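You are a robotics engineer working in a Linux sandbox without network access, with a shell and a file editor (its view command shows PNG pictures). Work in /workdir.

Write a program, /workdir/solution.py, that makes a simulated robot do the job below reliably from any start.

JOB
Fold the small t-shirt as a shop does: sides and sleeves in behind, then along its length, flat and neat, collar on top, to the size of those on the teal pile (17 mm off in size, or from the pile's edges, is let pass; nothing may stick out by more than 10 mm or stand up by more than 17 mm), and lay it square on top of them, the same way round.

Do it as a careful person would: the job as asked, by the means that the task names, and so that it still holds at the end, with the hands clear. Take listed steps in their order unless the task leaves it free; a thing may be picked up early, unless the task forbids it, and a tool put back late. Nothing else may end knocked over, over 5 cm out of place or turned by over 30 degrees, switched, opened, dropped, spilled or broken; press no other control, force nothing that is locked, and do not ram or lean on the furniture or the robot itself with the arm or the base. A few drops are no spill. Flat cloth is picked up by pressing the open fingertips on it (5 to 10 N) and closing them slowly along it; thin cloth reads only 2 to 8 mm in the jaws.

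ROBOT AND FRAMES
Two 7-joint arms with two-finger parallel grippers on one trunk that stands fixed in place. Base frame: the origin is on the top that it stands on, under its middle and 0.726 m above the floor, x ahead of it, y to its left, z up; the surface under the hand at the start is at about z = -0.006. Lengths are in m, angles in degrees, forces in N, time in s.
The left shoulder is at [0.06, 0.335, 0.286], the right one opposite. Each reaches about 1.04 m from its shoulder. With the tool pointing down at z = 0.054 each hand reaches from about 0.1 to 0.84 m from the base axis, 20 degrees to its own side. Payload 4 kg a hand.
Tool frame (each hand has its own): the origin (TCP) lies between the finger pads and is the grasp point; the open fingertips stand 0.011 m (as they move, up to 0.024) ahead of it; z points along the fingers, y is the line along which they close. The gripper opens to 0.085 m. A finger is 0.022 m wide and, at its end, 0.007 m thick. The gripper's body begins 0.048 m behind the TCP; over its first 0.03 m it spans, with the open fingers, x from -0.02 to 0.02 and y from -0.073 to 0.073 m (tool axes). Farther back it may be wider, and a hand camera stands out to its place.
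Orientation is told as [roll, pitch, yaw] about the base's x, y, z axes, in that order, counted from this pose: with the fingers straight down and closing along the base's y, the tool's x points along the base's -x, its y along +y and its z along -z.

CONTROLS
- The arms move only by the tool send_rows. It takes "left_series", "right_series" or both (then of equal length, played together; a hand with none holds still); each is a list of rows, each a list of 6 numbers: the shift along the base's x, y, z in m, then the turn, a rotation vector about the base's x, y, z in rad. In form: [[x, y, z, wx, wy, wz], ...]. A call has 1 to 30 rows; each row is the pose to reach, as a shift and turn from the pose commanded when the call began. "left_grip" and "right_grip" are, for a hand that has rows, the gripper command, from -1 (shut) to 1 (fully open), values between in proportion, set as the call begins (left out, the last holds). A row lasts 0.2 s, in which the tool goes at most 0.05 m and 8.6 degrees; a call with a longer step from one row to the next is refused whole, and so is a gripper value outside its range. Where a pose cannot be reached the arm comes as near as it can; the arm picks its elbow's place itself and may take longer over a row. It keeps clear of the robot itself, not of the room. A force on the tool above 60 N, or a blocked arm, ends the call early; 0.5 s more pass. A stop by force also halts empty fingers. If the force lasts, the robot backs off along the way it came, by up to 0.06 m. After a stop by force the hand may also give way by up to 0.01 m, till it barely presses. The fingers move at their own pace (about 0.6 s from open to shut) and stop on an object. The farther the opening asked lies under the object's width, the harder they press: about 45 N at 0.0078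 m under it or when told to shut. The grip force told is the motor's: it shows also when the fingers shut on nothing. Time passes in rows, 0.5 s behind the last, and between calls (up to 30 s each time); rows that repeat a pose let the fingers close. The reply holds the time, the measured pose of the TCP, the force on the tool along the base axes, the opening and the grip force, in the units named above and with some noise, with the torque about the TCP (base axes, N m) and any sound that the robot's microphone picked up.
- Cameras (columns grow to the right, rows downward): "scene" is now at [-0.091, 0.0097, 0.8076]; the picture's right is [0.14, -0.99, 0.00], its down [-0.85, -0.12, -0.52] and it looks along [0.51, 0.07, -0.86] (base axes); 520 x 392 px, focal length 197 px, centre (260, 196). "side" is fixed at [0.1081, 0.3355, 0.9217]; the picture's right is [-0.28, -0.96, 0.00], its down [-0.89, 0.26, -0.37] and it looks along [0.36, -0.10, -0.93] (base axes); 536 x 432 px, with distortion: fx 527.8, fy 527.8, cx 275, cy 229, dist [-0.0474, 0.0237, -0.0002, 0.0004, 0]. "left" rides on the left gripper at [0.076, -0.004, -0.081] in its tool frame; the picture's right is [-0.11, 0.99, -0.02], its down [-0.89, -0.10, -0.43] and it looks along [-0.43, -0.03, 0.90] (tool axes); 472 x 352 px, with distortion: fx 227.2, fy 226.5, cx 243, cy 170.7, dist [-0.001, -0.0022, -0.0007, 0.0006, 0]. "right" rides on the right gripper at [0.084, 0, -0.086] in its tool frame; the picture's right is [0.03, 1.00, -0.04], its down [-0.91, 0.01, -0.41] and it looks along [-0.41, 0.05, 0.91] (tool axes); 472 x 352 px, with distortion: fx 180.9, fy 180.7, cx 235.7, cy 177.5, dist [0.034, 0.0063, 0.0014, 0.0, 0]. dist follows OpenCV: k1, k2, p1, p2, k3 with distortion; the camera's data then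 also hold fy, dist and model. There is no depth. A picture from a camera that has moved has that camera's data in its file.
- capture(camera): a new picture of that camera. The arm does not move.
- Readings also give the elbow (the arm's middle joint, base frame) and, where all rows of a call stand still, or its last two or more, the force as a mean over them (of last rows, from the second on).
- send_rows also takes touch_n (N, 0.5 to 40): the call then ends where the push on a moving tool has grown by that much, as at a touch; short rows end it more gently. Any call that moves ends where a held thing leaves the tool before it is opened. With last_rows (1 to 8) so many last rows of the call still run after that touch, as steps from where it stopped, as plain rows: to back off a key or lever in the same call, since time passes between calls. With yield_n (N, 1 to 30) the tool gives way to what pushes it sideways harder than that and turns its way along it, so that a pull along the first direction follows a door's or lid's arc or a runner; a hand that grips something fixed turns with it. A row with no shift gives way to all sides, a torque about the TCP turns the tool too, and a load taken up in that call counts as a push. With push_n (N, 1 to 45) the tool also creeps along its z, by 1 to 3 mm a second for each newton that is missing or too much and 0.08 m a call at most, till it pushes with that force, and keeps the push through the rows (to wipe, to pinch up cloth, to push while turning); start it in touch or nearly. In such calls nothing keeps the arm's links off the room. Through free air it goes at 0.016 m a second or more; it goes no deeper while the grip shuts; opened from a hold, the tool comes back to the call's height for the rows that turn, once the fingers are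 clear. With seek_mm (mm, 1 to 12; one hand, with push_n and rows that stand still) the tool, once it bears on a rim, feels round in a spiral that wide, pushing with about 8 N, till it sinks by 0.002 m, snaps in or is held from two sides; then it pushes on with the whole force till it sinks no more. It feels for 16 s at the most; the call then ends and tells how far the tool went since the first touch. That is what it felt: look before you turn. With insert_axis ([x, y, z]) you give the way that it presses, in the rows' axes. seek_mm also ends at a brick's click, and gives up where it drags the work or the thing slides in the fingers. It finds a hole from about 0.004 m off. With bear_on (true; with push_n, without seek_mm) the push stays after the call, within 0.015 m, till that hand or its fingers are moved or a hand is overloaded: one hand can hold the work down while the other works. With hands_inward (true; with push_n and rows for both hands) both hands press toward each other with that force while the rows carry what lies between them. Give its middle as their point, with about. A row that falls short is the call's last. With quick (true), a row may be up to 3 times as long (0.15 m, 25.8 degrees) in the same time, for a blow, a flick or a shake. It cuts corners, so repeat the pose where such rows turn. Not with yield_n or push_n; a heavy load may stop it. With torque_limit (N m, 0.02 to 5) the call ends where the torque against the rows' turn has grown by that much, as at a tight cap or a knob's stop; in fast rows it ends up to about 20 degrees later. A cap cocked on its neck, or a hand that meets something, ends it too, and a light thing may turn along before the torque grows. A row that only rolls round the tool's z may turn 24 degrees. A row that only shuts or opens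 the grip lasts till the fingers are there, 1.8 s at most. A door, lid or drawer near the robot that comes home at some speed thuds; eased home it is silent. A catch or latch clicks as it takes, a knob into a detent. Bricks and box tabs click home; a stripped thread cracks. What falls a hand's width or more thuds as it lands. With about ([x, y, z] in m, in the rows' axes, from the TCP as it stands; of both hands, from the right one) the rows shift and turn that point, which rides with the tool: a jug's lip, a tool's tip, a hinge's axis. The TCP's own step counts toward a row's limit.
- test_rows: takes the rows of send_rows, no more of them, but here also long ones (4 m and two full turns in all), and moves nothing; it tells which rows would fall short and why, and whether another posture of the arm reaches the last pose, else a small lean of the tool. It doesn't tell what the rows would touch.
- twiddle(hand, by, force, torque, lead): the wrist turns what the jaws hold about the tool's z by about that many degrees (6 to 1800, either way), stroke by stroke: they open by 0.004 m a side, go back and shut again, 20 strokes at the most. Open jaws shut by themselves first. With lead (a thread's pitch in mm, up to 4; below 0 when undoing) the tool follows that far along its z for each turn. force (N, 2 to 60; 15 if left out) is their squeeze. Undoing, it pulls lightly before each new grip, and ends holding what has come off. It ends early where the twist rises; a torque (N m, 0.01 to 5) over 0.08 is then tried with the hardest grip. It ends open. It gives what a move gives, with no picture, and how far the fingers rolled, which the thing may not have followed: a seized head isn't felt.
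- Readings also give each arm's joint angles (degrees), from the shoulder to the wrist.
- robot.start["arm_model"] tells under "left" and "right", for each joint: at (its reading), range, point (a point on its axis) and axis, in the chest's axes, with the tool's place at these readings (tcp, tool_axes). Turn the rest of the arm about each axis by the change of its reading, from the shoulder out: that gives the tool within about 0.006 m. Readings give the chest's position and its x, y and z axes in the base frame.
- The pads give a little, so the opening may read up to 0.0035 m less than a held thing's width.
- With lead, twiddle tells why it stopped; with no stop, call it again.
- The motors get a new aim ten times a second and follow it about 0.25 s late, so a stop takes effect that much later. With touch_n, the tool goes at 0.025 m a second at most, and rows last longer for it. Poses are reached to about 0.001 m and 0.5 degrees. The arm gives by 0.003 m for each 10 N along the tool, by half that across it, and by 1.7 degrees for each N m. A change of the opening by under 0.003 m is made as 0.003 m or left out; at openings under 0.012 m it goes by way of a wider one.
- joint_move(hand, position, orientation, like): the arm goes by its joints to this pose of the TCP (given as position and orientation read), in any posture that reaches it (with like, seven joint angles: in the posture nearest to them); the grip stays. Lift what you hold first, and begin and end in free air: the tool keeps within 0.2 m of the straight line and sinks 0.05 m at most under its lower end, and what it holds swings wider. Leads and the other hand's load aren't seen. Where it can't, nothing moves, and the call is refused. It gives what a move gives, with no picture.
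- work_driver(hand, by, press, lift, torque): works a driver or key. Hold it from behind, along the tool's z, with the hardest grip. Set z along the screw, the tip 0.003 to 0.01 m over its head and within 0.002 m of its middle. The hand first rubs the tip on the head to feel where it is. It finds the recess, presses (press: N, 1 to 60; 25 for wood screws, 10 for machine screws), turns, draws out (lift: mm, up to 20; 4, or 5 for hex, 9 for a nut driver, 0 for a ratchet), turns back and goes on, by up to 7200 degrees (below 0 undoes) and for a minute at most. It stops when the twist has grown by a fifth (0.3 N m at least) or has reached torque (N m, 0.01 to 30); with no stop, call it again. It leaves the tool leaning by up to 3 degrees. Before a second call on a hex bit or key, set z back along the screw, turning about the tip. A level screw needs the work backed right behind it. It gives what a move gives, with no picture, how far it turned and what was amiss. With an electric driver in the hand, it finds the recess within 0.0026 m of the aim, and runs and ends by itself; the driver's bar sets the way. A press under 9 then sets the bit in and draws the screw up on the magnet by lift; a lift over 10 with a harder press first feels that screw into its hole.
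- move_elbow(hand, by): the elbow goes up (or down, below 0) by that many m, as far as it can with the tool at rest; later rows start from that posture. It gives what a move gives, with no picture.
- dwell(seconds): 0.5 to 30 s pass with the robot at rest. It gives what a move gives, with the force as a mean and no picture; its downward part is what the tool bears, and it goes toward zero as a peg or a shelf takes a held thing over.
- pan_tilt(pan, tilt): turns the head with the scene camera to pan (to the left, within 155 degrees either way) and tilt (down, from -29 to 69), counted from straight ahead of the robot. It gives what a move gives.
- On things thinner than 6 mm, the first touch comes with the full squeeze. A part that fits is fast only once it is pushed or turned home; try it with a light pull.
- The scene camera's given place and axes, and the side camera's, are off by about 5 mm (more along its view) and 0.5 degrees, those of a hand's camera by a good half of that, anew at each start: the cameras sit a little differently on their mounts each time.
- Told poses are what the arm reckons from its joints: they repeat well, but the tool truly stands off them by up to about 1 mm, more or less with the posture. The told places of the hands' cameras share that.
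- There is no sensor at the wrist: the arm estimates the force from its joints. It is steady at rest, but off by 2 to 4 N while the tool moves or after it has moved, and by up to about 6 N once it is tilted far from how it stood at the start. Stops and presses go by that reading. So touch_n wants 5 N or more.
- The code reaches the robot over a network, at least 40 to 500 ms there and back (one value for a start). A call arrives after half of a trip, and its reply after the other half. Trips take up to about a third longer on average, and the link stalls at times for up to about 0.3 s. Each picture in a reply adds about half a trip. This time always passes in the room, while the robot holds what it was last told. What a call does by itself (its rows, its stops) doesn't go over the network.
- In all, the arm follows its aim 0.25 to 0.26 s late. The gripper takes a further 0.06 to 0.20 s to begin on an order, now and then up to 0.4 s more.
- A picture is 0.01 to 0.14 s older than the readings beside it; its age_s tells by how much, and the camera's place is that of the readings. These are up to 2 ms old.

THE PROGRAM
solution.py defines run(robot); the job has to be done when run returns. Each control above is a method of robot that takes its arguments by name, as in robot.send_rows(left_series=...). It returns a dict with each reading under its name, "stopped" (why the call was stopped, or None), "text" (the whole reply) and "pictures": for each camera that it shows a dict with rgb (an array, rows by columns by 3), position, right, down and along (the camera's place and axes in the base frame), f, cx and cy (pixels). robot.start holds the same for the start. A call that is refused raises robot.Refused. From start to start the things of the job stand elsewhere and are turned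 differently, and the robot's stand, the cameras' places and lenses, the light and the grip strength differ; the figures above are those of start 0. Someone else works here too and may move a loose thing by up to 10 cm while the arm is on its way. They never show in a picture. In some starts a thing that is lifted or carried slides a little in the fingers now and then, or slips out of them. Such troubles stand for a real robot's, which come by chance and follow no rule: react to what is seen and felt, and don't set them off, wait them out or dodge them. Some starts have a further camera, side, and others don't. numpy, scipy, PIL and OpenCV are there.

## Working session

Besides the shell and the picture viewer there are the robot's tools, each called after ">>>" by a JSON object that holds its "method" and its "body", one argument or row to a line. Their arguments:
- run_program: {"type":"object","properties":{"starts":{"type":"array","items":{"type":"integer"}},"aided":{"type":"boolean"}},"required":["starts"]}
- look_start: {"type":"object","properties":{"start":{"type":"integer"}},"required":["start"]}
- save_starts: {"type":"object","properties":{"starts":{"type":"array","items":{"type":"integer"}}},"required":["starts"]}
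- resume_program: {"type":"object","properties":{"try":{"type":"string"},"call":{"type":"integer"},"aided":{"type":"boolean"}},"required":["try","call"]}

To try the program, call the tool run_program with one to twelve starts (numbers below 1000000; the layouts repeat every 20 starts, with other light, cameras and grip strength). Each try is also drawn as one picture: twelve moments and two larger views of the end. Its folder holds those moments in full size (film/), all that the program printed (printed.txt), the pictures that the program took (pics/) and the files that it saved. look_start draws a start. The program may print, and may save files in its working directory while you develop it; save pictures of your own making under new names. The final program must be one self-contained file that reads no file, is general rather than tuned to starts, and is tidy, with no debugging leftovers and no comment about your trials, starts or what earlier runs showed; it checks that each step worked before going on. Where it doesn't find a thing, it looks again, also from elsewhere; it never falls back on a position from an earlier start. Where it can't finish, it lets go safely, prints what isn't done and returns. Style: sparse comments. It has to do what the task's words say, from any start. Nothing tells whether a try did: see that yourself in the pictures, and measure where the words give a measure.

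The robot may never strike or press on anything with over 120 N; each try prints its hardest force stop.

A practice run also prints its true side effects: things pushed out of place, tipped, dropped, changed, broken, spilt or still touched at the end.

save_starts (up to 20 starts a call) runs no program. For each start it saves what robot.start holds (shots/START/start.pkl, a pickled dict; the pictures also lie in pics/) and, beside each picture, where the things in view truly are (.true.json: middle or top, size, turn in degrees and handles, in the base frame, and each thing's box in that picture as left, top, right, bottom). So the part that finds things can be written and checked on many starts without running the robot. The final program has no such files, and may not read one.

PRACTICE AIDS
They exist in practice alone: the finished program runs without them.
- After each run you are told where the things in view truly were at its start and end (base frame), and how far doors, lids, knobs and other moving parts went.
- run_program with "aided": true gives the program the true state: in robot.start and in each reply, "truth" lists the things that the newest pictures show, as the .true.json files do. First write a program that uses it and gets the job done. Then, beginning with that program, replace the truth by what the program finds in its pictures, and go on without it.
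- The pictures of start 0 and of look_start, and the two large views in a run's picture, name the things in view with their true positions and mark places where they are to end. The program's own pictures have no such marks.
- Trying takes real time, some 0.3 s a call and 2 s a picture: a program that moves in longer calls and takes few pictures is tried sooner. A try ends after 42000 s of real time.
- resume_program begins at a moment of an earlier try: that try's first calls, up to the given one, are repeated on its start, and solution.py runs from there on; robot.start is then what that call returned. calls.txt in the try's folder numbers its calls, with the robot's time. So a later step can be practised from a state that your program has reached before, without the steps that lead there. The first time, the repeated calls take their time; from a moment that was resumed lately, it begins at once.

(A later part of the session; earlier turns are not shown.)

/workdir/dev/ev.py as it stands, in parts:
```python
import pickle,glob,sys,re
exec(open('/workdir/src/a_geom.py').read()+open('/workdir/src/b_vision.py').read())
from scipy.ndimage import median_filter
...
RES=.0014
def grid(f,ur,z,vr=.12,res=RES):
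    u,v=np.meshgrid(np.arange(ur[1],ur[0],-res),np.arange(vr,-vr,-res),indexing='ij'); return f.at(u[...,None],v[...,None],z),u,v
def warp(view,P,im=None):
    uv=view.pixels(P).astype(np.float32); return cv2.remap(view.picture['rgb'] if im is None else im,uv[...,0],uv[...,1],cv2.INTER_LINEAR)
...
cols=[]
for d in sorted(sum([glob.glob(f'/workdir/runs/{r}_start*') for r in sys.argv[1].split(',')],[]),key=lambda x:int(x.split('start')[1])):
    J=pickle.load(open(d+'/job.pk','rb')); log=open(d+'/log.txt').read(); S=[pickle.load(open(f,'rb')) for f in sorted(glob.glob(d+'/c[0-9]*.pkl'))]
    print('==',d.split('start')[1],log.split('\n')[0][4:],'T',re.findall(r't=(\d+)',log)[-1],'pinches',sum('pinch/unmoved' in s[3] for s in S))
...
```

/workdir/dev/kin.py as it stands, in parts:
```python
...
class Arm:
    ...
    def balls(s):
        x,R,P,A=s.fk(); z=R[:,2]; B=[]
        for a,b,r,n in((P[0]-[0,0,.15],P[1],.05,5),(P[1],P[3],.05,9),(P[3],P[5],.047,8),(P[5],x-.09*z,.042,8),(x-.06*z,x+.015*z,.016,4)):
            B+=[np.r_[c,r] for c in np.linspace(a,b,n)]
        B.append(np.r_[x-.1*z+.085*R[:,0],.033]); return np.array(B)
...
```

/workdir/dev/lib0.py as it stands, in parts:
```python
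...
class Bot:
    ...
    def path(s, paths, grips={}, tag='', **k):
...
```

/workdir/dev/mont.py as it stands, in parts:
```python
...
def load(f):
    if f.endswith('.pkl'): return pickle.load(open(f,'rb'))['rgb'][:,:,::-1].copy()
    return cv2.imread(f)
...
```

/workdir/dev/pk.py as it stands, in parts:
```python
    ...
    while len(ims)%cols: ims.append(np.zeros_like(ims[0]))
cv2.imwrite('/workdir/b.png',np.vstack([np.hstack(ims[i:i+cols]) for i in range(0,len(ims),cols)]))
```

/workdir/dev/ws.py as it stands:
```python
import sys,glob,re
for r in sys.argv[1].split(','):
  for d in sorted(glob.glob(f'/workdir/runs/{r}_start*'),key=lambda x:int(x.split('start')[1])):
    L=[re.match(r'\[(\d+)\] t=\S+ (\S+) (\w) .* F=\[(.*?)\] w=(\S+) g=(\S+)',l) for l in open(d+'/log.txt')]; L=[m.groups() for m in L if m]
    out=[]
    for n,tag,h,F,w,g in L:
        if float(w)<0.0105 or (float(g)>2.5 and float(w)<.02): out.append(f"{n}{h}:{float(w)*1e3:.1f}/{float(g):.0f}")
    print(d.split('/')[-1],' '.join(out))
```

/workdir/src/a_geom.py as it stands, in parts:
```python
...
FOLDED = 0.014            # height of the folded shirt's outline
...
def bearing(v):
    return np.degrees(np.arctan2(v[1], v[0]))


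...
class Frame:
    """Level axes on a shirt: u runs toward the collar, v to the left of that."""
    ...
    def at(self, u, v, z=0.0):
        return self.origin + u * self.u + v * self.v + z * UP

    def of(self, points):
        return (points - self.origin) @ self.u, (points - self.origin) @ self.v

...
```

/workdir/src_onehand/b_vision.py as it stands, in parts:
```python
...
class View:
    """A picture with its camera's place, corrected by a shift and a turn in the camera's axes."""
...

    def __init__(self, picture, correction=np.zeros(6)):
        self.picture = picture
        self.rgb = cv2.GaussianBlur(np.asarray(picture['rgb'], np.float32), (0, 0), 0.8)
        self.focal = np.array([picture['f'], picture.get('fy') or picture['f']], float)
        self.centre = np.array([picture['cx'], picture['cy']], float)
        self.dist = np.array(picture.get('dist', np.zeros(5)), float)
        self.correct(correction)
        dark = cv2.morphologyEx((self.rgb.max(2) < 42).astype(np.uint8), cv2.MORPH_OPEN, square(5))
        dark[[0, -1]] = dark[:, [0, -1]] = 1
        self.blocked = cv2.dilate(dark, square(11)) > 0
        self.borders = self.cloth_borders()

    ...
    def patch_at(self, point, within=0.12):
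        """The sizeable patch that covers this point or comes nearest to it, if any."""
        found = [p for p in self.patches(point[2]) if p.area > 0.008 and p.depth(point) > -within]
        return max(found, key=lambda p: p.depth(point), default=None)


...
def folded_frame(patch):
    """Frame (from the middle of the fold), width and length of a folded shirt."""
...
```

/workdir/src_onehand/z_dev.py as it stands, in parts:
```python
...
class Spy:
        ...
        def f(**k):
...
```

>>> {"method": "run_program", "body": {
  "starts": [3,9,4,10,13,18],
  "aided": true
}}

```text
start 3: the program ran to its end; ended at 180 s after 86 calls; force stops 0; side effects: none; picture: runs/014_start3/film.png
truly, at the start (base frame, m): small t-shirt middle [0.478, -0.011, -0.002], its own corners (two of the hem, then the upper outer ends) [[0.267, -0.204, -0.003], [0.228, 0.126, -0.002], [0.561, 0.253, -0.001], [0.621, -0.248, -0.001]], the middle of its top edge [0.678, 0.013, -0.007], 100% lying open; easter banner middle [0.479, 0.365, 0.065], turned -94.0 degrees; banner block middle [0.481, 0.392, 0.004], turned -94.0 degrees; plaster lamb middle [0.316, 0.375, 0.032], turned -180.0 degrees; folded t-shirt middle [0.478, -0.464, 0.021]; folded t-shirt middle [0.486, -0.466, 0.001]; dark red mat middle [0.394, 0.004, -0.006], turned -87.0 degrees; checked napkin middle [0.626, 0.483, 0.003], its own corners [[0.526, 0.597, -0.008], [0.537, 0.382, -0.008], [0.721, 0.357, -0.008], [0.706, 0.592, -0.008]], 48% lying open
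truly, at the end (base frame, m): small t-shirt middle [0.468, -0.461, 0.043], its own corners (two of the hem, then the upper outer ends) [[0.533, -0.374, 0.036], [0.557, -0.441, 0.036], [0.474, -0.392, 0.045], [0.525, -0.497, 0.055]], the middle of its top edge [0.563, -0.394, 0.034], 26% lying open; folded t-shirt middle [0.476, -0.465, 0.02]; folded t-shirt middle [0.486, -0.466, 0.001]; easter banner middle [0.479, 0.365, 0.065], turned -94.0 degrees; plaster lamb middle [0.316, 0.375, 0.032], turned -180.0 degrees; banner block middle [0.481, 0.392, 0.004], turned -94.0 degrees; dark red mat middle [0.394, 0.004, -0.006], turned -87.0 degrees; checked napkin middle [0.626, 0.483, 0.003], its own corners [[0.526, 0.597, -0.008], [0.537, 0.382, -0.008], [0.721, 0.357, -0.008], [0.706, 0.592, -0.008]], 48% lying open; square basket middle [0.376, 0.578, 0.007], turned -91.0 degrees

start 9: the program ran to its end; ended at 185 s after 86 calls; force stops 0; side effects: none; picture: runs/014_start9/film.png
truly, at the start (base frame, m): small t-shirt middle [0.44, -0.026, 0.002], its own corners (two of the hem, then the upper outer ends) [[0.233, -0.222, 0.002], [0.188, 0.108, 0.002], [0.519, 0.24, 0.003], [0.588, -0.26, 0.003]], the middle of its top edge [0.641, 0.002, 0.002], 100% lying open; easter banner middle [0.408, 0.342, 0.069], turned -87.0 degrees; dark red mat middle [0.41, -0.02, -0.002], turned -83.0 degrees; banner block middle [0.407, 0.369, 0.008], turned -87.0 degrees; plaster lamb middle [0.26, 0.344, 0.036], turned -174.0 degrees; folded t-shirt middle [0.428, -0.484, 0.026]; folded t-shirt middle [0.431, -0.492, 0.006]
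truly, at the end (base frame, m): small t-shirt middle [0.421, -0.484, 0.049], its own corners (two of the hem, then the upper outer ends) [[0.506, -0.508, 0.041], [0.493, -0.542, 0.041], [0.495, -0.437, 0.044], [0.417, -0.547, 0.052]], the middle of its top edge [0.525, -0.54, 0.038], 25% lying open; folded t-shirt middle [0.427, -0.484, 0.024]; easter banner middle [0.408, 0.342, 0.069], turned -87.0 degrees; folded t-shirt middle [0.431, -0.492, 0.005]; banner block middle [0.407, 0.369, 0.008], turned -87.0 degrees; plaster lamb middle [0.26, 0.344, 0.036], turned -174.0 degrees; dark red mat middle [0.41, -0.02, -0.002], turned -83.0 degrees; checked napkin middle [0.565, 0.469, 0.007], its own corners [[0.459, 0.578, -0.003], [0.482, 0.363, -0.003], [0.667, 0.348, -0.003], [0.639, 0.582, -0.003]], 48% lying open; square basket middle [0.312, 0.558, 0.011], turned -80.0 degrees

start 4: the program ran to its end; ended at 211 s after 88 calls; force stops 0; side effects: none; picture: runs/014_start4/film.png
truly, at the start (base frame, m): small t-shirt middle [0.419, 0.006, -0.002], its own corners (two of the hem, then the upper outer ends) [[0.209, -0.186, -0.002], [0.169, 0.144, -0.002], [0.502, 0.271, -0.001], [0.563, -0.23, -0.001]], the middle of its top edge [0.62, 0.031, -0.002], 100% lying open; easter banner middle [0.422, 0.378, 0.065], turned -92.0 degrees; banner block middle [0.423, 0.406, 0.004], turned -92.0 degrees; plaster lamb middle [0.295, 0.407, 0.032], turned -168.0 degrees; dark red mat middle [0.411, 0.017, -0.006], turned -95.0 degrees; checked napkin middle [0.612, 0.486, 0.003], its own corners [[0.521, 0.607, -0.007], [0.516, 0.391, -0.007], [0.698, 0.353, -0.007], [0.7, 0.588, -0.007]], 48% lying open; folded t-shirt middle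 [0.399, -0.413, 0.022]; folded t-shirt middle [0.404, -0.42, 0.002]; square basket middle [0.352, 0.587, 0.007], turned -79.0 degrees
truly, at the end (base frame, m): small t-shirt middle [0.395, -0.458, 0.035], its own corners (two of the hem, then the upper outer ends) [[0.489, -0.533, -0.005], [0.576, -0.496, -0.002], [0.544, -0.462, 0.008], [0.36, -0.387, 0.041]], the middle of its top edge [0.36, -0.327, 0.035], 44% lying open; folded t-shirt middle [0.397, -0.413, 0.021]; folded t-shirt middle [0.404, -0.42, 0.002]; easter banner middle [0.422, 0.378, 0.065], turned -92.0 degrees; banner block middle [0.423, 0.406, 0.004], turned -92.0 degrees; dark red mat middle [0.411, 0.017, -0.006], turned -95.0 degrees; plaster lamb middle [0.295, 0.407, 0.032], turned -168.0 degrees; checked napkin middle [0.612, 0.486, 0.003], its own corners [[0.521, 0.607, -0.007], [0.516, 0.391, -0.007], [0.698, 0.353, -0.007], [0.7, 0.588, -0.007]], 48% lying open

start 10: the program ran to its end; ended at 189 s after 85 calls; force stops 0; side effects: none; picture: runs/014_start10/film.png
truly, at the start (base frame, m): small t-shirt middle [0.472, -0.092, 0.003], its own corners (two of the hem, then the upper outer ends) [[0.288, -0.31, 0.002], [0.206, 0.012, 0.003], [0.52, 0.181, 0.003], [0.645, -0.308, 0.003]], the middle of its top edge [0.668, -0.042, 0.002], 100% lying open; easter banner middle [0.424, 0.296, 0.07], turned -83.0 degrees; banner block middle [0.42, 0.323, 0.009], turned -83.0 degrees; dark red mat middle [0.405, -0.069, -0.001], turned -85.0 degrees; plaster lamb middle [0.306, 0.314, 0.037], turned -173.0 degrees; folded t-shirt middle [0.476, -0.547, 0.026]; checked napkin middle [0.595, 0.432, 0.008], its own corners [[0.486, 0.538, -0.003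], [0.515, 0.324, -0.003], [0.7, 0.314, -0.003], [0.666, 0.547, -0.003]], 48% lying open; folded t-shirt middle [0.479, -0.555, 0.006]
truly, at the end (base frame, m): small t-shirt middle [0.475, -0.54, 0.047], its own corners (two of the hem, then the upper outer ends) [[0.575, -0.548, 0.041], [0.541, -0.607, 0.042], [0.543, -0.517, 0.045], [0.49, -0.613, 0.05]], the middle of its top edge [0.585, -0.586, 0.038], 28% lying open; easter banner middle [0.424, 0.296, 0.07], turned -83.0 degrees; folded t-shirt middle [0.475, -0.546, 0.024]; folded t-shirt middle [0.479, -0.555, 0.006]; banner block middle [0.42, 0.323, 0.009], turned -83.0 degrees; plaster lamb middle [0.306, 0.314, 0.037], turned -173.0 degrees; checked napkin middle [0.595, 0.432, 0.008], its own corners [[0.486, 0.538, -0.003], [0.515, 0.324, -0.003], [0.7, 0.314, -0.003], [0.666, 0.547, -0.003]], 48% lying open; dark red mat middle [0.405, -0.069, -0.001], turned -85.0 degrees; square basket middle [0.35, 0.512, 0.012], turned -80.0 degrees

start 13: the program ran to its end; ended at 189 s after 86 calls; force stops 0; side effects: none; picture: runs/014_start13/film.png
truly, at the start (base frame, m): small t-shirt middle [0.452, 0.011, 0.006], its own corners (two of the hem, then the upper outer ends) [[0.225, -0.162, 0.005], [0.216, 0.171, 0.006], [0.56, 0.266, 0.006], [0.574, -0.238, 0.006]], the middle of its top edge [0.655, 0.016, 0.005], 100% lying open; easter banner middle [0.457, 0.389, 0.073], turned -97.0 degrees; dark red mat middle [0.458, 0.012, 0.002], turned -92.0 degrees; banner block middle [0.46, 0.417, 0.012], turned -97.0 degrees; plaster lamb middle [0.342, 0.423, 0.04], turned 167.0 degrees; folded t-shirt middle [0.315, -0.413, 0.029]; checked napkin middle [0.654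, 0.481, 0.011], its own corners [[0.568, 0.606, 0.0], [0.555, 0.39, 0.0], [0.736, 0.346, 0.0], [0.746, 0.581, 0.0]], 48% lying open; folded t-shirt middle [0.32, -0.42, 0.009]; square basket middle [0.423, 0.588, 0.015], turned -94.0 degrees
truly, at the end (base frame, m): small t-shirt middle [0.308, -0.407, 0.052], its own corners (two of the hem, then the upper outer ends) [[0.405, -0.399, 0.048], [0.386, -0.465, 0.047], [0.362, -0.366, 0.049], [0.33, -0.464, 0.066]], the middle of its top edge [0.422, -0.425, 0.041], 26% lying open; folded t-shirt middle [0.313, -0.413, 0.027]; folded t-shirt middle [0.32, -0.42, 0.009]; easter banner middle [0.457, 0.389, 0.073], turned -97.0 degrees; banner block middle [0.46, 0.417, 0.012], turned -97.0 degrees; plaster lamb middle [0.342, 0.423, 0.04], turned 167.0 degrees; dark red mat middle [0.458, 0.012, 0.002], turned -92.0 degrees; checked napkin middle [0.654, 0.481, 0.011], its own corners [[0.568, 0.606, 0.0], [0.555, 0.39, 0.0], [0.736, 0.346, 0.0], [0.746, 0.581, 0.0]], 48% lying open

start 18: the program ran to its end; ended at 173 s after 84 calls; force stops 0; side effects: none; picture: runs/014_start18/film.png
truly, at the start (base frame, m): small t-shirt middle [0.421, -0.018, 0.005], its own corners (two of the hem, then the upper outer ends) [[0.187, -0.182, 0.005], [0.191, 0.151, 0.005], [0.539, 0.232, 0.006], [0.527, -0.27, 0.004]], the middle of its top edge [0.624, -0.021, 0.004], 100% lying open; easter banner middle [0.475, 0.368, 0.072], turned -96.0 degrees; dark red mat middle [0.361, 0.016, 0.001], turned -97.0 degrees; banner block middle [0.477, 0.395, 0.011], turned -96.0 degrees; plaster lamb middle [0.325, 0.412, 0.039], turned 178.0 degrees; folded t-shirt middle [0.284, -0.466,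 0.029]; folded t-shirt middle [0.291, -0.471, 0.009]
truly, at the end (base frame, m): small t-shirt middle [0.279, -0.464, 0.053], its own corners (two of the hem, then the upper outer ends) [[0.363, -0.437, 0.046], [0.373, -0.472, 0.044], [0.307, -0.4, 0.059], [0.324, -0.522, 0.064]], the middle of its top edge [0.395, -0.471, 0.041], 25% lying open; folded t-shirt middle [0.283, -0.466, 0.027]; folded t-shirt middle [0.291, -0.471, 0.008]; easter banner middle [0.475, 0.368, 0.072], turned -96.0 degrees; banner block middle [0.477, 0.395, 0.011], turned -96.0 degrees; plaster lamb middle [0.325, 0.412, 0.039], turned 178.0 degrees; dark red mat middle [0.361, 0.016, 0.001], turned -97.0 degrees; checked napkin middle [0.64, 0.453, 0.01], its own corners [[0.559, 0.581, 0.0], [0.537, 0.366, 0.0], [0.715, 0.314, 0.0], [0.736, 0.548, 0.0]], 48% lying open; square basket middle [0.389, 0.578, 0.014], turned -91.0 degrees
```

```bash
cd /workdir && sed -i "s/('find_bundle',(.19,.48),.014)/('turn_about\/find_bundle',(.19,.48),.014)/; s/c=\[s for s in S if tag in s\[3\]\]; return c\[-1\] if c else None/c=[s for s in S if tag in s[3]]; return c[0 if 'turn' in tag else -1] if c else None/" dev/ev.py && python3 dev/ev.py 014; python3 dev/ws.py 014
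```

```text
== 3 {} T 179 pinches 5
   pile [179, 219, 30] bundle [172, 213] tops [23, 38] over f/c/l/r [6, 14, 11, -5] duck [98, 9] H50/98 [32, 45]
   true c [102, 4] corners [[6, 81], [7, -74], [209, 95], [213, -76]] neck [217, 14] hem [[201, 47], [189, -23]] top/mean [40, 17] pile c [[106, -3]]
== 4 {'HEM_HALF': -0.02} T 210 pinches 5
    NOTE 47 fold_length/trace ['left hand out of reach, : row 6 (row 6: the arm would meet the other arm; short by 0.005 m and 0.0 degrees)']
   pile [179, 218, 29] bundle [158, 296] tops [47, 45] over f/c/l/r [50, 60, 5, 68] duck [45, -29] H50/98 [30, 54]
   true c [112, -48] corners [[11, 101], [-37, -28], [214, -177], [296, -65]] neck [62, 78] hem [[214, -112], [296, -65]] top/mean [51, 10] pile c [[109, -3]]
== 9 {'HEM_HALF': -0.02} T 184 pinches 5
   pile [179, 218, 29] bundle [158, 223] tops [40, 43] over f/c/l/r [6, 17, -6, 3] duck [100, -6] H50/98 [34, 43]
   true c [104, -6] corners [[14, 71], [7, -72], [228, 59], [216, -93]] neck [222, -13] hem [[191, 8], [194, -28]] top/mean [40, 20] pile c [[109, -3]]
== 10 {} T 188 pinches 5
   pile [179, 218, 28] bundle [167, 221] tops [25, 38] over f/c/l/r [7, 19, 11, -1] duck [99, 9] H50/98 [32, 38]
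   true c [106, 2] corners [[9, 83], [5, -76], [217, 96], [215, -91]] neck [225, 8] hem [[200, 38], [195, -30]] top/mean [37, 18] pile c [[109, -4]]
== 13 {} T 188 pinches 5
   pile [180, 219, 26] bundle [176, 217] tops [26, 39] over f/c/l/r [8, 13, 9, -4] duck [99, 3] H50/98 [33, 47]
   true c [101, 2] corners [[10, 88], [9, -80], [208, 96], [213, -81]] neck [216, 7] hem [[195, 29], [189, -39]] top/mean [46, 22] pile c [[107, -3]]
== 18 {'HEM_HALF': -0.02} T 172 pinches 5
   pile [178, 217, 33] bundle [164, 222] tops [39, 36] over f/c/l/r [4, 15, -5, -4] duck [103, -6] H50/98 [33, 46]
   true c [104, -1] corners [[5, 72], [6, -74], [211, 74], [231, -71]] neck [219, -15] hem [[189, 21], [197, -15]] top/mean [42, 17] pile c [[108, -3]]
014_start3 23l:3.2/6 23r:4.8/4 24l:2.8/4 24r:4.8/3 34l:4.8/6 34r:2.8/5 35l:4.8/6 35r:2.8/5 45l:4.4/3 45r:5.2/6 46l:3.2/32 46r:3.2/32 56r:4.8/32 57r:3.6/32 71r:18.4/3 72l:8.0/24 72r:6.8/19 73l:7.2/22 73r:6.8/19 74l:6.8/21 74r:6.8/18 76l:6.8/20 76r:6.8/18
014_start4 24l:2.0/38 24r:2.4/40 25l:2.0/38 25r:2.4/40 35l:3.1/8 35r:2.4/40 36l:2.7/7 36r:2.4/40 45l:6.5/0 46l:2.4/40 46r:4.8/5 47l:2.4/40 47r:3.1/40 57r:1.4/6 58r:0.0/0 74l:4.8/10 74r:4.1/37 75l:4.8/10 75r:4.1/37 76l:4.8/9 76r:4.1/36 78l:4.8/9 78r:4.1/36
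014_start9 24l:4.0/3 24r:3.2/30 25l:2.4/30 25r:3.2/30 35l:3.2/30 35r:2.4/30 36l:3.2/30 36r:1.9/30 46l:4.5/4 46r:4.5/8 47l:4.0/3 47r:3.5/5 57r:7.7/22 58r:6.4/18 72l:6.4/22 72r:6.7/21 73l:6.4/22 73r:6.4/19 74l:6.1/21 74r:6.4/20 76l:6.1/20 76r:6.4/19
014_start10 24l:2.7/5 24r:4.3/9 25l:2.7/5 25r:4.3/8 35l:2.4/30 35r:3.2/6 36l:2.4/30 36r:2.7/4 46l:4.3/4 46r:4.9/6 47l:3.2/30 47r:4.1/4 57r:6.5/20 58r:4.3/30 70l:18.4/3 71l:7.3/20 71r:8.1/24 72l:6.7/19 72r:6.7/21 73l:6.5/18 73r:6.7/20 75l:5.9/18 75r:6.7/20
014_start13 23l:1.9/30 23r:2.4/30 24l:1.9/30 24r:2.4/30 34l:5.1/3 34r:2.4/30 35l:3.2/30 35r:2.4/30 45l:3.2/29 45r:4.8/7 46l:3.2/29 46r:4.5/5 56r:4.0/30 57r:3.5/30 71r:17.6/4 72l:8.3/23 72r:6.1/24 73l:8.0/22 73r:6.1/23 74l:7.7/21 74r:6.1/22 76l:7.7/22 76r:5.6/22
014_start18 23l:2.2/20 23r:4.4/4 24l:2.2/20 24r:4.1/3 34l:3.3/20 34r:2.2/20 35l:3.3/20 35r:2.2/20 45l:5.2/6 45r:6.7/4 46l:3.3/20 46r:3.3/19 56r:8.1/18 57r:6.3/15 70l:7.0/12 70r:8.1/17 71l:6.7/11 71r:7.0/16 72l:6.3/11 72r:7.0/15 74l:5.9/9 74r:7.0/16
```

View /workdir/a.png

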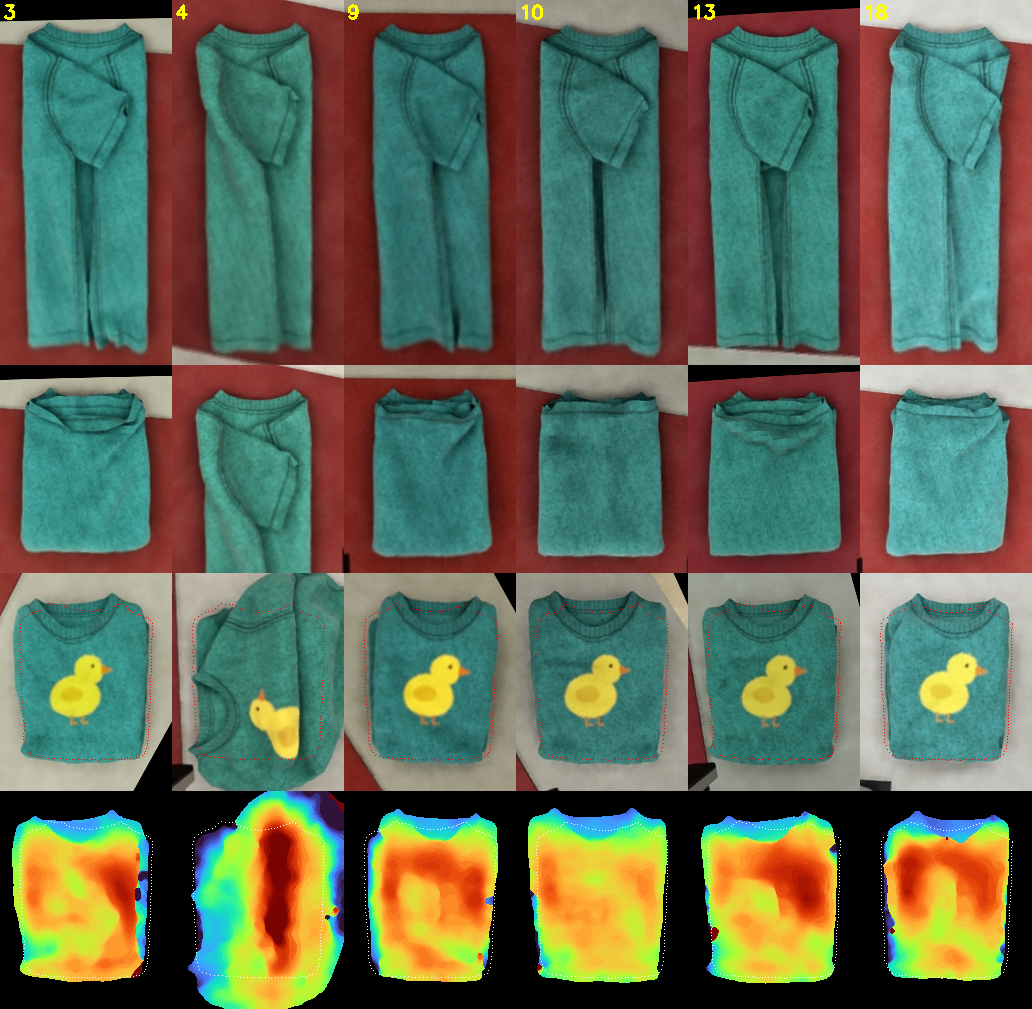

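```bash
cd /workdir && grep '^\[4[137]\]' runs/014_start4/log.txt | sed -e 's/F=\[[^]]*\]//' | cut -c1-170; cat > dev/gp.py <<'E'
import sys,re,glob,pickle,numpy as np; sys.path.insert(0,'/workdir/dev'); import kin
names=['base']*5+['upper']*9+['fore']*8+['hand']*8+['fing']*4+['cam']
for d in sorted(sum([glob.glob(p) for p in sys.argv[1:]],[])):
    st=pickle.load(open(d+'/start.pk','rb')); A={h[0]:kin.Arm(st['arm_model'][h],st[h+'_joint angles']) for h in('left','right')}; G={}
    for l in open(d+'/log.txt'):
        m=re.match(r'\[(\d+)\] t=\S+ (\S+) (\w) .* q=(\[.*?\])',l)
        if m:
            A[m.group(3)].q=np.radians(eval(m.group(4))); a,b=A['l'].balls(),A['r'].balls(); D=np.linalg.norm(a[:,None,:3]-b[None,:,:3],axis=2)-a[:,None,3]-b[None,:,3]; i,j=np.unravel_index(D.argmin(),D.shape)
            G[m.group(1)]=(round(D.min()*1e3),m.group(1),m.group(2)[:17],names[i],names[j])
    print(d.split('/')[-1],sorted(G.values())[0],[l.split()[1] for l in open(d+'/log.txt') if 'would meet' in l])
E
python3 dev/gp.py 'runs/010_*' 'runs/014_*' 'runs/013_start1[78]'
python3 - <<'E'
import pickle,glob
exec(open('/workdir/src/a_geom.py').read()+open('/workdir/src/b_vision.py').read())
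mm=lambda x:np.round(np.array(x)*1e3).astype(int).tolist()
for d in sorted(glob.glob('/workdir/runs/014_*')):
    J=pickle.load(open(d+'/job.pk','rb')); S=[pickle.load(open(f,'rb')) for f in sorted(glob.glob(d+'/c[0-9]*.pkl'))]; P=Frame(*J['pile'][1:])
    s=[s for s in S if 'explore/find_pile' in s[3]][-1]; f,w,l=folded_frame(View(s[0],J['correction']).patch_at(P.at(.1,0,-.005)))
    T=[t for t in s[2] if t['name']=='folded t-shirt']
    print(d[-7:],mm(P.of(f.at(.11,0))),round(bearing(f.u)-bearing(P.u),1),[(sorted(mm(np.array(P.of(np.array(t['corners']))).T)),mm(t['top_z']-P.origin[2])) for t in T])
print(T[0])
E
```

```text
[41] t=102.8 fold_length/pinch/travel/trace l p=[0.1736, 0.0188, 0.0737] o=[10.2, -3.0, -103.1]  w=0.036 g=0.1 q=[83, 24, 7, 134, 18, 15, -170] 
[41] t=102.8 fold_length/pinch/travel/trace r p=[0.1886, -0.077, 0.0714] o=[-6.0, 0.7, 116.7]  w=0.0357 g=0.2 q=[74, 22, 8, 139, 6, 15, -136] 
[43] t=105.5 fold_length/pinch/trace l p=[0.1743, 0.0195, 0.0236] o=[9.8, -3.4, -102.8]  w=0.036 g=0.1 q=[85, 34, 12, 136, 11, 3, -164] 
[43] t=105.5 fold_length/pinch/trace r p=[0.1896, -0.0755, 0.0216] o=[-6.0, 0.3, 117.0]  w=0.036 g=0.2 q=[73, 32, 7, 141, 5, 2, -135] 
[47] t=112.4 fold_length/trace l p=[0.2711, 0.0319, 0.1275] o=[1.9, -4.4, -93.6]  w=0.0024 g=39.7 q=[55, 20, 3, 121, -4, 34, -136] 
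[47] t=112.4 fold_length/trace r p=[0.2894, -0.0623, 0.1236] o=[-0.7, -3.5, 108.0]  w=0.0031 g=39.7 q=[45, 20, -2, 122, -3, 36, -116] 
010_start1 (29, '23', 'fold_side/trace', 'fore', 'fore') []
010_start15 (-18, '24', 'fold_side/pinch/l', 'fore', 'upper') ['17', '19', '24', '27', '33', '35']
013_start17 (44, '48', 'fold_length/pinch', 'hand', 'hand') []
013_start18 (39, '69', 'stack/trace', 'hand', 'hand') []
014_start10 (-9, '27', 'fold_side/let_go/', 'fore', 'upper') []
014_start13 (17, '79', 'stack/let_go/trac', 'cam', 'base') []
014_start18 (20, '46', 'fold_length/trace', 'hand', 'hand') []
014_start3 (34, '18', 'fold_side/pinch/t', 'fore', 'upper') []
014_start4 (17, '43', 'fold_length/pinch', 'hand', 'hand') ['47']
014_start9 (11, '67', 'stack/pinch/trave', 'cam', 'hand') []
start10 [113, -3] -0.1 [([[-5, -73], [-2, 66], [197, -99], [201, 87]], 8), ([[-1, -73], [8, 65], [198, -108], [210, 76]], -13)]
start13 [111, -4] 0.1 [([[-6, -72], [-3, 67], [196, -98], [200, 88]], 10), ([[-3, -72], [8, 67], [197, -107], [209, 78]], -11)]
start18 [110, -3] 0.3 [([[-7, -72], [-4, 67], [196, -98], [200, 87]], 3), ([[-3, -72], [7, 66], [196, -108], [209, 78]], -17)]
_start3 [108, -5] -0.1 [([[-6, -73], [-4, 66], [196, -98], [199, 88]], 6), ([[-2, -73], [6, 65], [197, -108], [208, 78]], -14)]
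_start4 [110, -3] -0.0 [([[-5, -71], [-2, 68], [196, -99], [201, 87]], 7), ([[-1, -72], [8, 67], [197, -108], [210, 77]], -13)]
_start9 [112, -3] 0.0 [([[-5, -72], [-2, 67], [197, -98], [201, 88]], 7), ([[-1, -72], [8, 67], [199, -107], [211, 77]], -13)]
{'name': 'folded t-shirt', 'centre': [0.428, -0.484, 0.026], 'corners': [[0.356, -0.373, 0.026], [0.294, -0.498, 0.026], [0.466, -0.607, 0.033], [0.549, -0.44, 0.033]], 'top_z': 0.036}
```

```bash
cd /workdir && cat > dev/tw.py <<'E'
src=open('/workdir/dev/ev.py').read(); exec(src[:src.index('cols=[]')])
cols=[]
for d in sorted(sum([glob.glob(f'/workdir/runs/{r}_start*') for r in sys.argv[1].split(',')],[]),key=lambda x:int(x.split('start')[1])):
    J=pickle.load(open(d+'/job.pk','rb')); S=[pickle.load(open(f,'rb')) for f in sorted(glob.glob(d+'/c[0-9]*.pkl'))]; sh=Frame(*J['shirt'][1:]); col=[];o=[]
    for s in [s for s in S if 'find_bundle' in s[3]][:2]:
        v=View(s[0],s[1]); f,w,l=folded_frame(v.patch_at(sh.at(.27,0,FOLDED))); im=warp(v,grid(f,(-.03,.26),0)[0]); im[int(.26/RES),::3]=255; col.append(im); o.append((mm([w,l]),round(bearing(-f.u)),mm(f.origin[:2])))
    print(d[-7:],o)
    if len(col)==2: cols.append(np.vstack(col))
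cv2.imwrite('/workdir/b.png',np.hstack(cols)[:,:,::-1])
E
python3 dev/tw.py 014; grep '^\[6[0-6]\].* r p' /tmp/start6/log.txt | sed -e 's/F=\[[^]]*\]//' | cut -c1-170;  grep '^\[7[2-5]\]' /tmp/start16/log.txt | sed -e 's/F=\[[^]]*\]//' | cut -c1-170; grep -h 'stack/trace' runs/014_start1[08]/log.txt | cut -c1-190
```

```text
_start3 [([176, 229], -173, [462, -15]), ([172, 215], -16, [560, -13])]
_start4 [([147, 449], 8, [615, 34]), ([157, 294], 29, [400, 5])]
_start9 [([158, 234], -170, [420, -33]), ([157, 221], -3, [556, -28])]
start10 [([170, 231], -165, [452, -94]), ([166, 219], -8, [552, -93])]
start13 [([179, 228], -177, [436, 8]), ([177, 217], -18, [554, 11])]
start18 [([162, 229], 178, [402, -19]), ([163, 220], -12, [551, -15])]
[60] t=133.2 turn_about/find_bundle/look/travel/trace r p=[0.44, -0.0991, 0.203] o=[0.0, 0.0, -178.0]  w=0.085 g=0 q=[73, 38, 69, 97, 143, -72, -174] 
[62] t=137.0 stack/find_pile/look_down/look/travel/trace r p=[0.3026, -0.4576, 0.2073] o=[0.0, 14.2, 90.0]  w=0.085 g=0 q=[47, 61, 127, 130, 134, -81, -175] 
[64] t=139.8 stack/travel/trace r p=[0.5287, -0.1878, 0.2275] o=[10.0, -12.0, 77.1]  w=0.085 g=0 q=[41, 68, 113, 124, 113, -116, -175] 
[65] t=151.2 stack/spread_elbows/settle r p=[0.5287, -0.1878, 0.2275] o=[10.0, -12.0, 77.1]  w=0.085 g=0 q=[-7, 34, -25, 80, -2, 72, -116] 
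[66] t=156.2 stack/pinch/travel/trace r p=[0.5287, -0.1878, 0.0775] o=[10.0, -12.0, 77.1]  w=0.046 g=0 q=[-6, 45, -23, 91, 1, 51, -114] 
[72] t=150.2 stack/carry/trace l p=[0.4603, 0.0472, 0.2999] o=[-15.7, 16.4, 78.9]  w=0.003 g=40 q=[-23, 34, -82, 97, 37, 57, 33] 
[72] t=150.2 stack/carry/trace r p=[0.4442, -0.0906, 0.3004] o=[-15.3, -11.6, 86.5]  w=0.003 g=40 q=[-3, 11, -40, 102, 11, 51, -136] 
[73] t=155.4 stack/trace l p=[0.6029, -0.5036, 0.2765] o=[-81.3, 1.4, 20.3]  w=0.003 g=40 q=[38, 82, -69, 34, 68, 3, 89] 
[73] t=155.4 stack/trace r p=[0.4863, -0.5699, 0.2876] o=[-51.9, -6.2, 35.3]  w=0.003 g=40 q=[55, 22, 86, 130, 48, 0, -175] 
[74] SNAP scene stack [0.47, -0.027, -0.002] 0.004
[75] t=161.6 stack/trace l p=[0.5096, -0.3157, 0.0649] o=[-31.1, 14.7, 18.8]  w=0.003 g=40 q=[26, 82, -75, 51, 60, 52, 88] 
[75] t=161.6 stack/trace r p=[0.3913, -0.3873, 0.0685] o=[-6.1, -9.9, 28.5]  w=0.003 g=40 q=[-17, 25, -7, 137, 10, 7, -151] 
[73] t=164.8 stack/trace l p=[0.5932, -0.5208, 0.2706] o=[-80.7, 5.4, 35.7] F=[0.1, -2.1, -0.2] w=0.0065 g=18.4 q=[72, 76, 50, 37, 36, -12, 2] 
[73] t=164.8 stack/trace r p=[0.5365, -0.6415, 0.2799] o=[-55.0, -6.9, 73.9] F=[0.5, 0.4, 0.4] w=0.0067 g=20.3 q=[-65, 20, -20, 118, -100, 24, 29] 
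[75] t=172.0 stack/trace l p=[0.4174, -0.441, 0.0667] o=[-31.0, 14.6, 55.5] F=[-0.5, -0.8, 0.8] w=0.0059 g=17.6 q=[58, 71, -28, 44, 48, 39, 30] 
[75] t=172.0 stack/trace r p=[0.362, -0.5589, 0.0683] o=[-26.5, -11.8, 70.2] F=[1.8, -0.2, -0.3] w=0.0067 g=19.8 q=[-68, 32, -14, 137, -101, 18, 43] 
[72] t=153.3 stack/trace l p=[0.3991, -0.3907, 0.2954] o=[-28.0, 20.3, 83.4] F=[0.9, -0.7, 0.8] w=0.0063 g=10.8 q=[64, 54, -28, 37, 45, 67, 7] 
[72] t=153.3 stack/trace r p=[0.405, -0.5165, 0.296] o=[-30.6, -10.4, 99.5] F=[0.6, 2.7, -0.4] w=0.007 g=15.4 q=[-23, 7, 34, 112, -40, 64, -9] 
[74] t=159.2 stack/trace l p=[0.1986, -0.4043, 0.077] o=[16.1, 17.5, 98.5] F=[0.4, 0.2, 2.4] w=0.0059 g=9.4 q=[58, 69, -44, 47, 26, 56, 1] 
[74] t=159.2 stack/trace r p=[0.1884, -0.5306, 0.074] o=[-31.8, -11.1, 100.4] F=[-0.1, 2.0, 0.2] w=0.007 g=15.6 q=[-68, 36, 37, 138, -58, 57, 73] 
```

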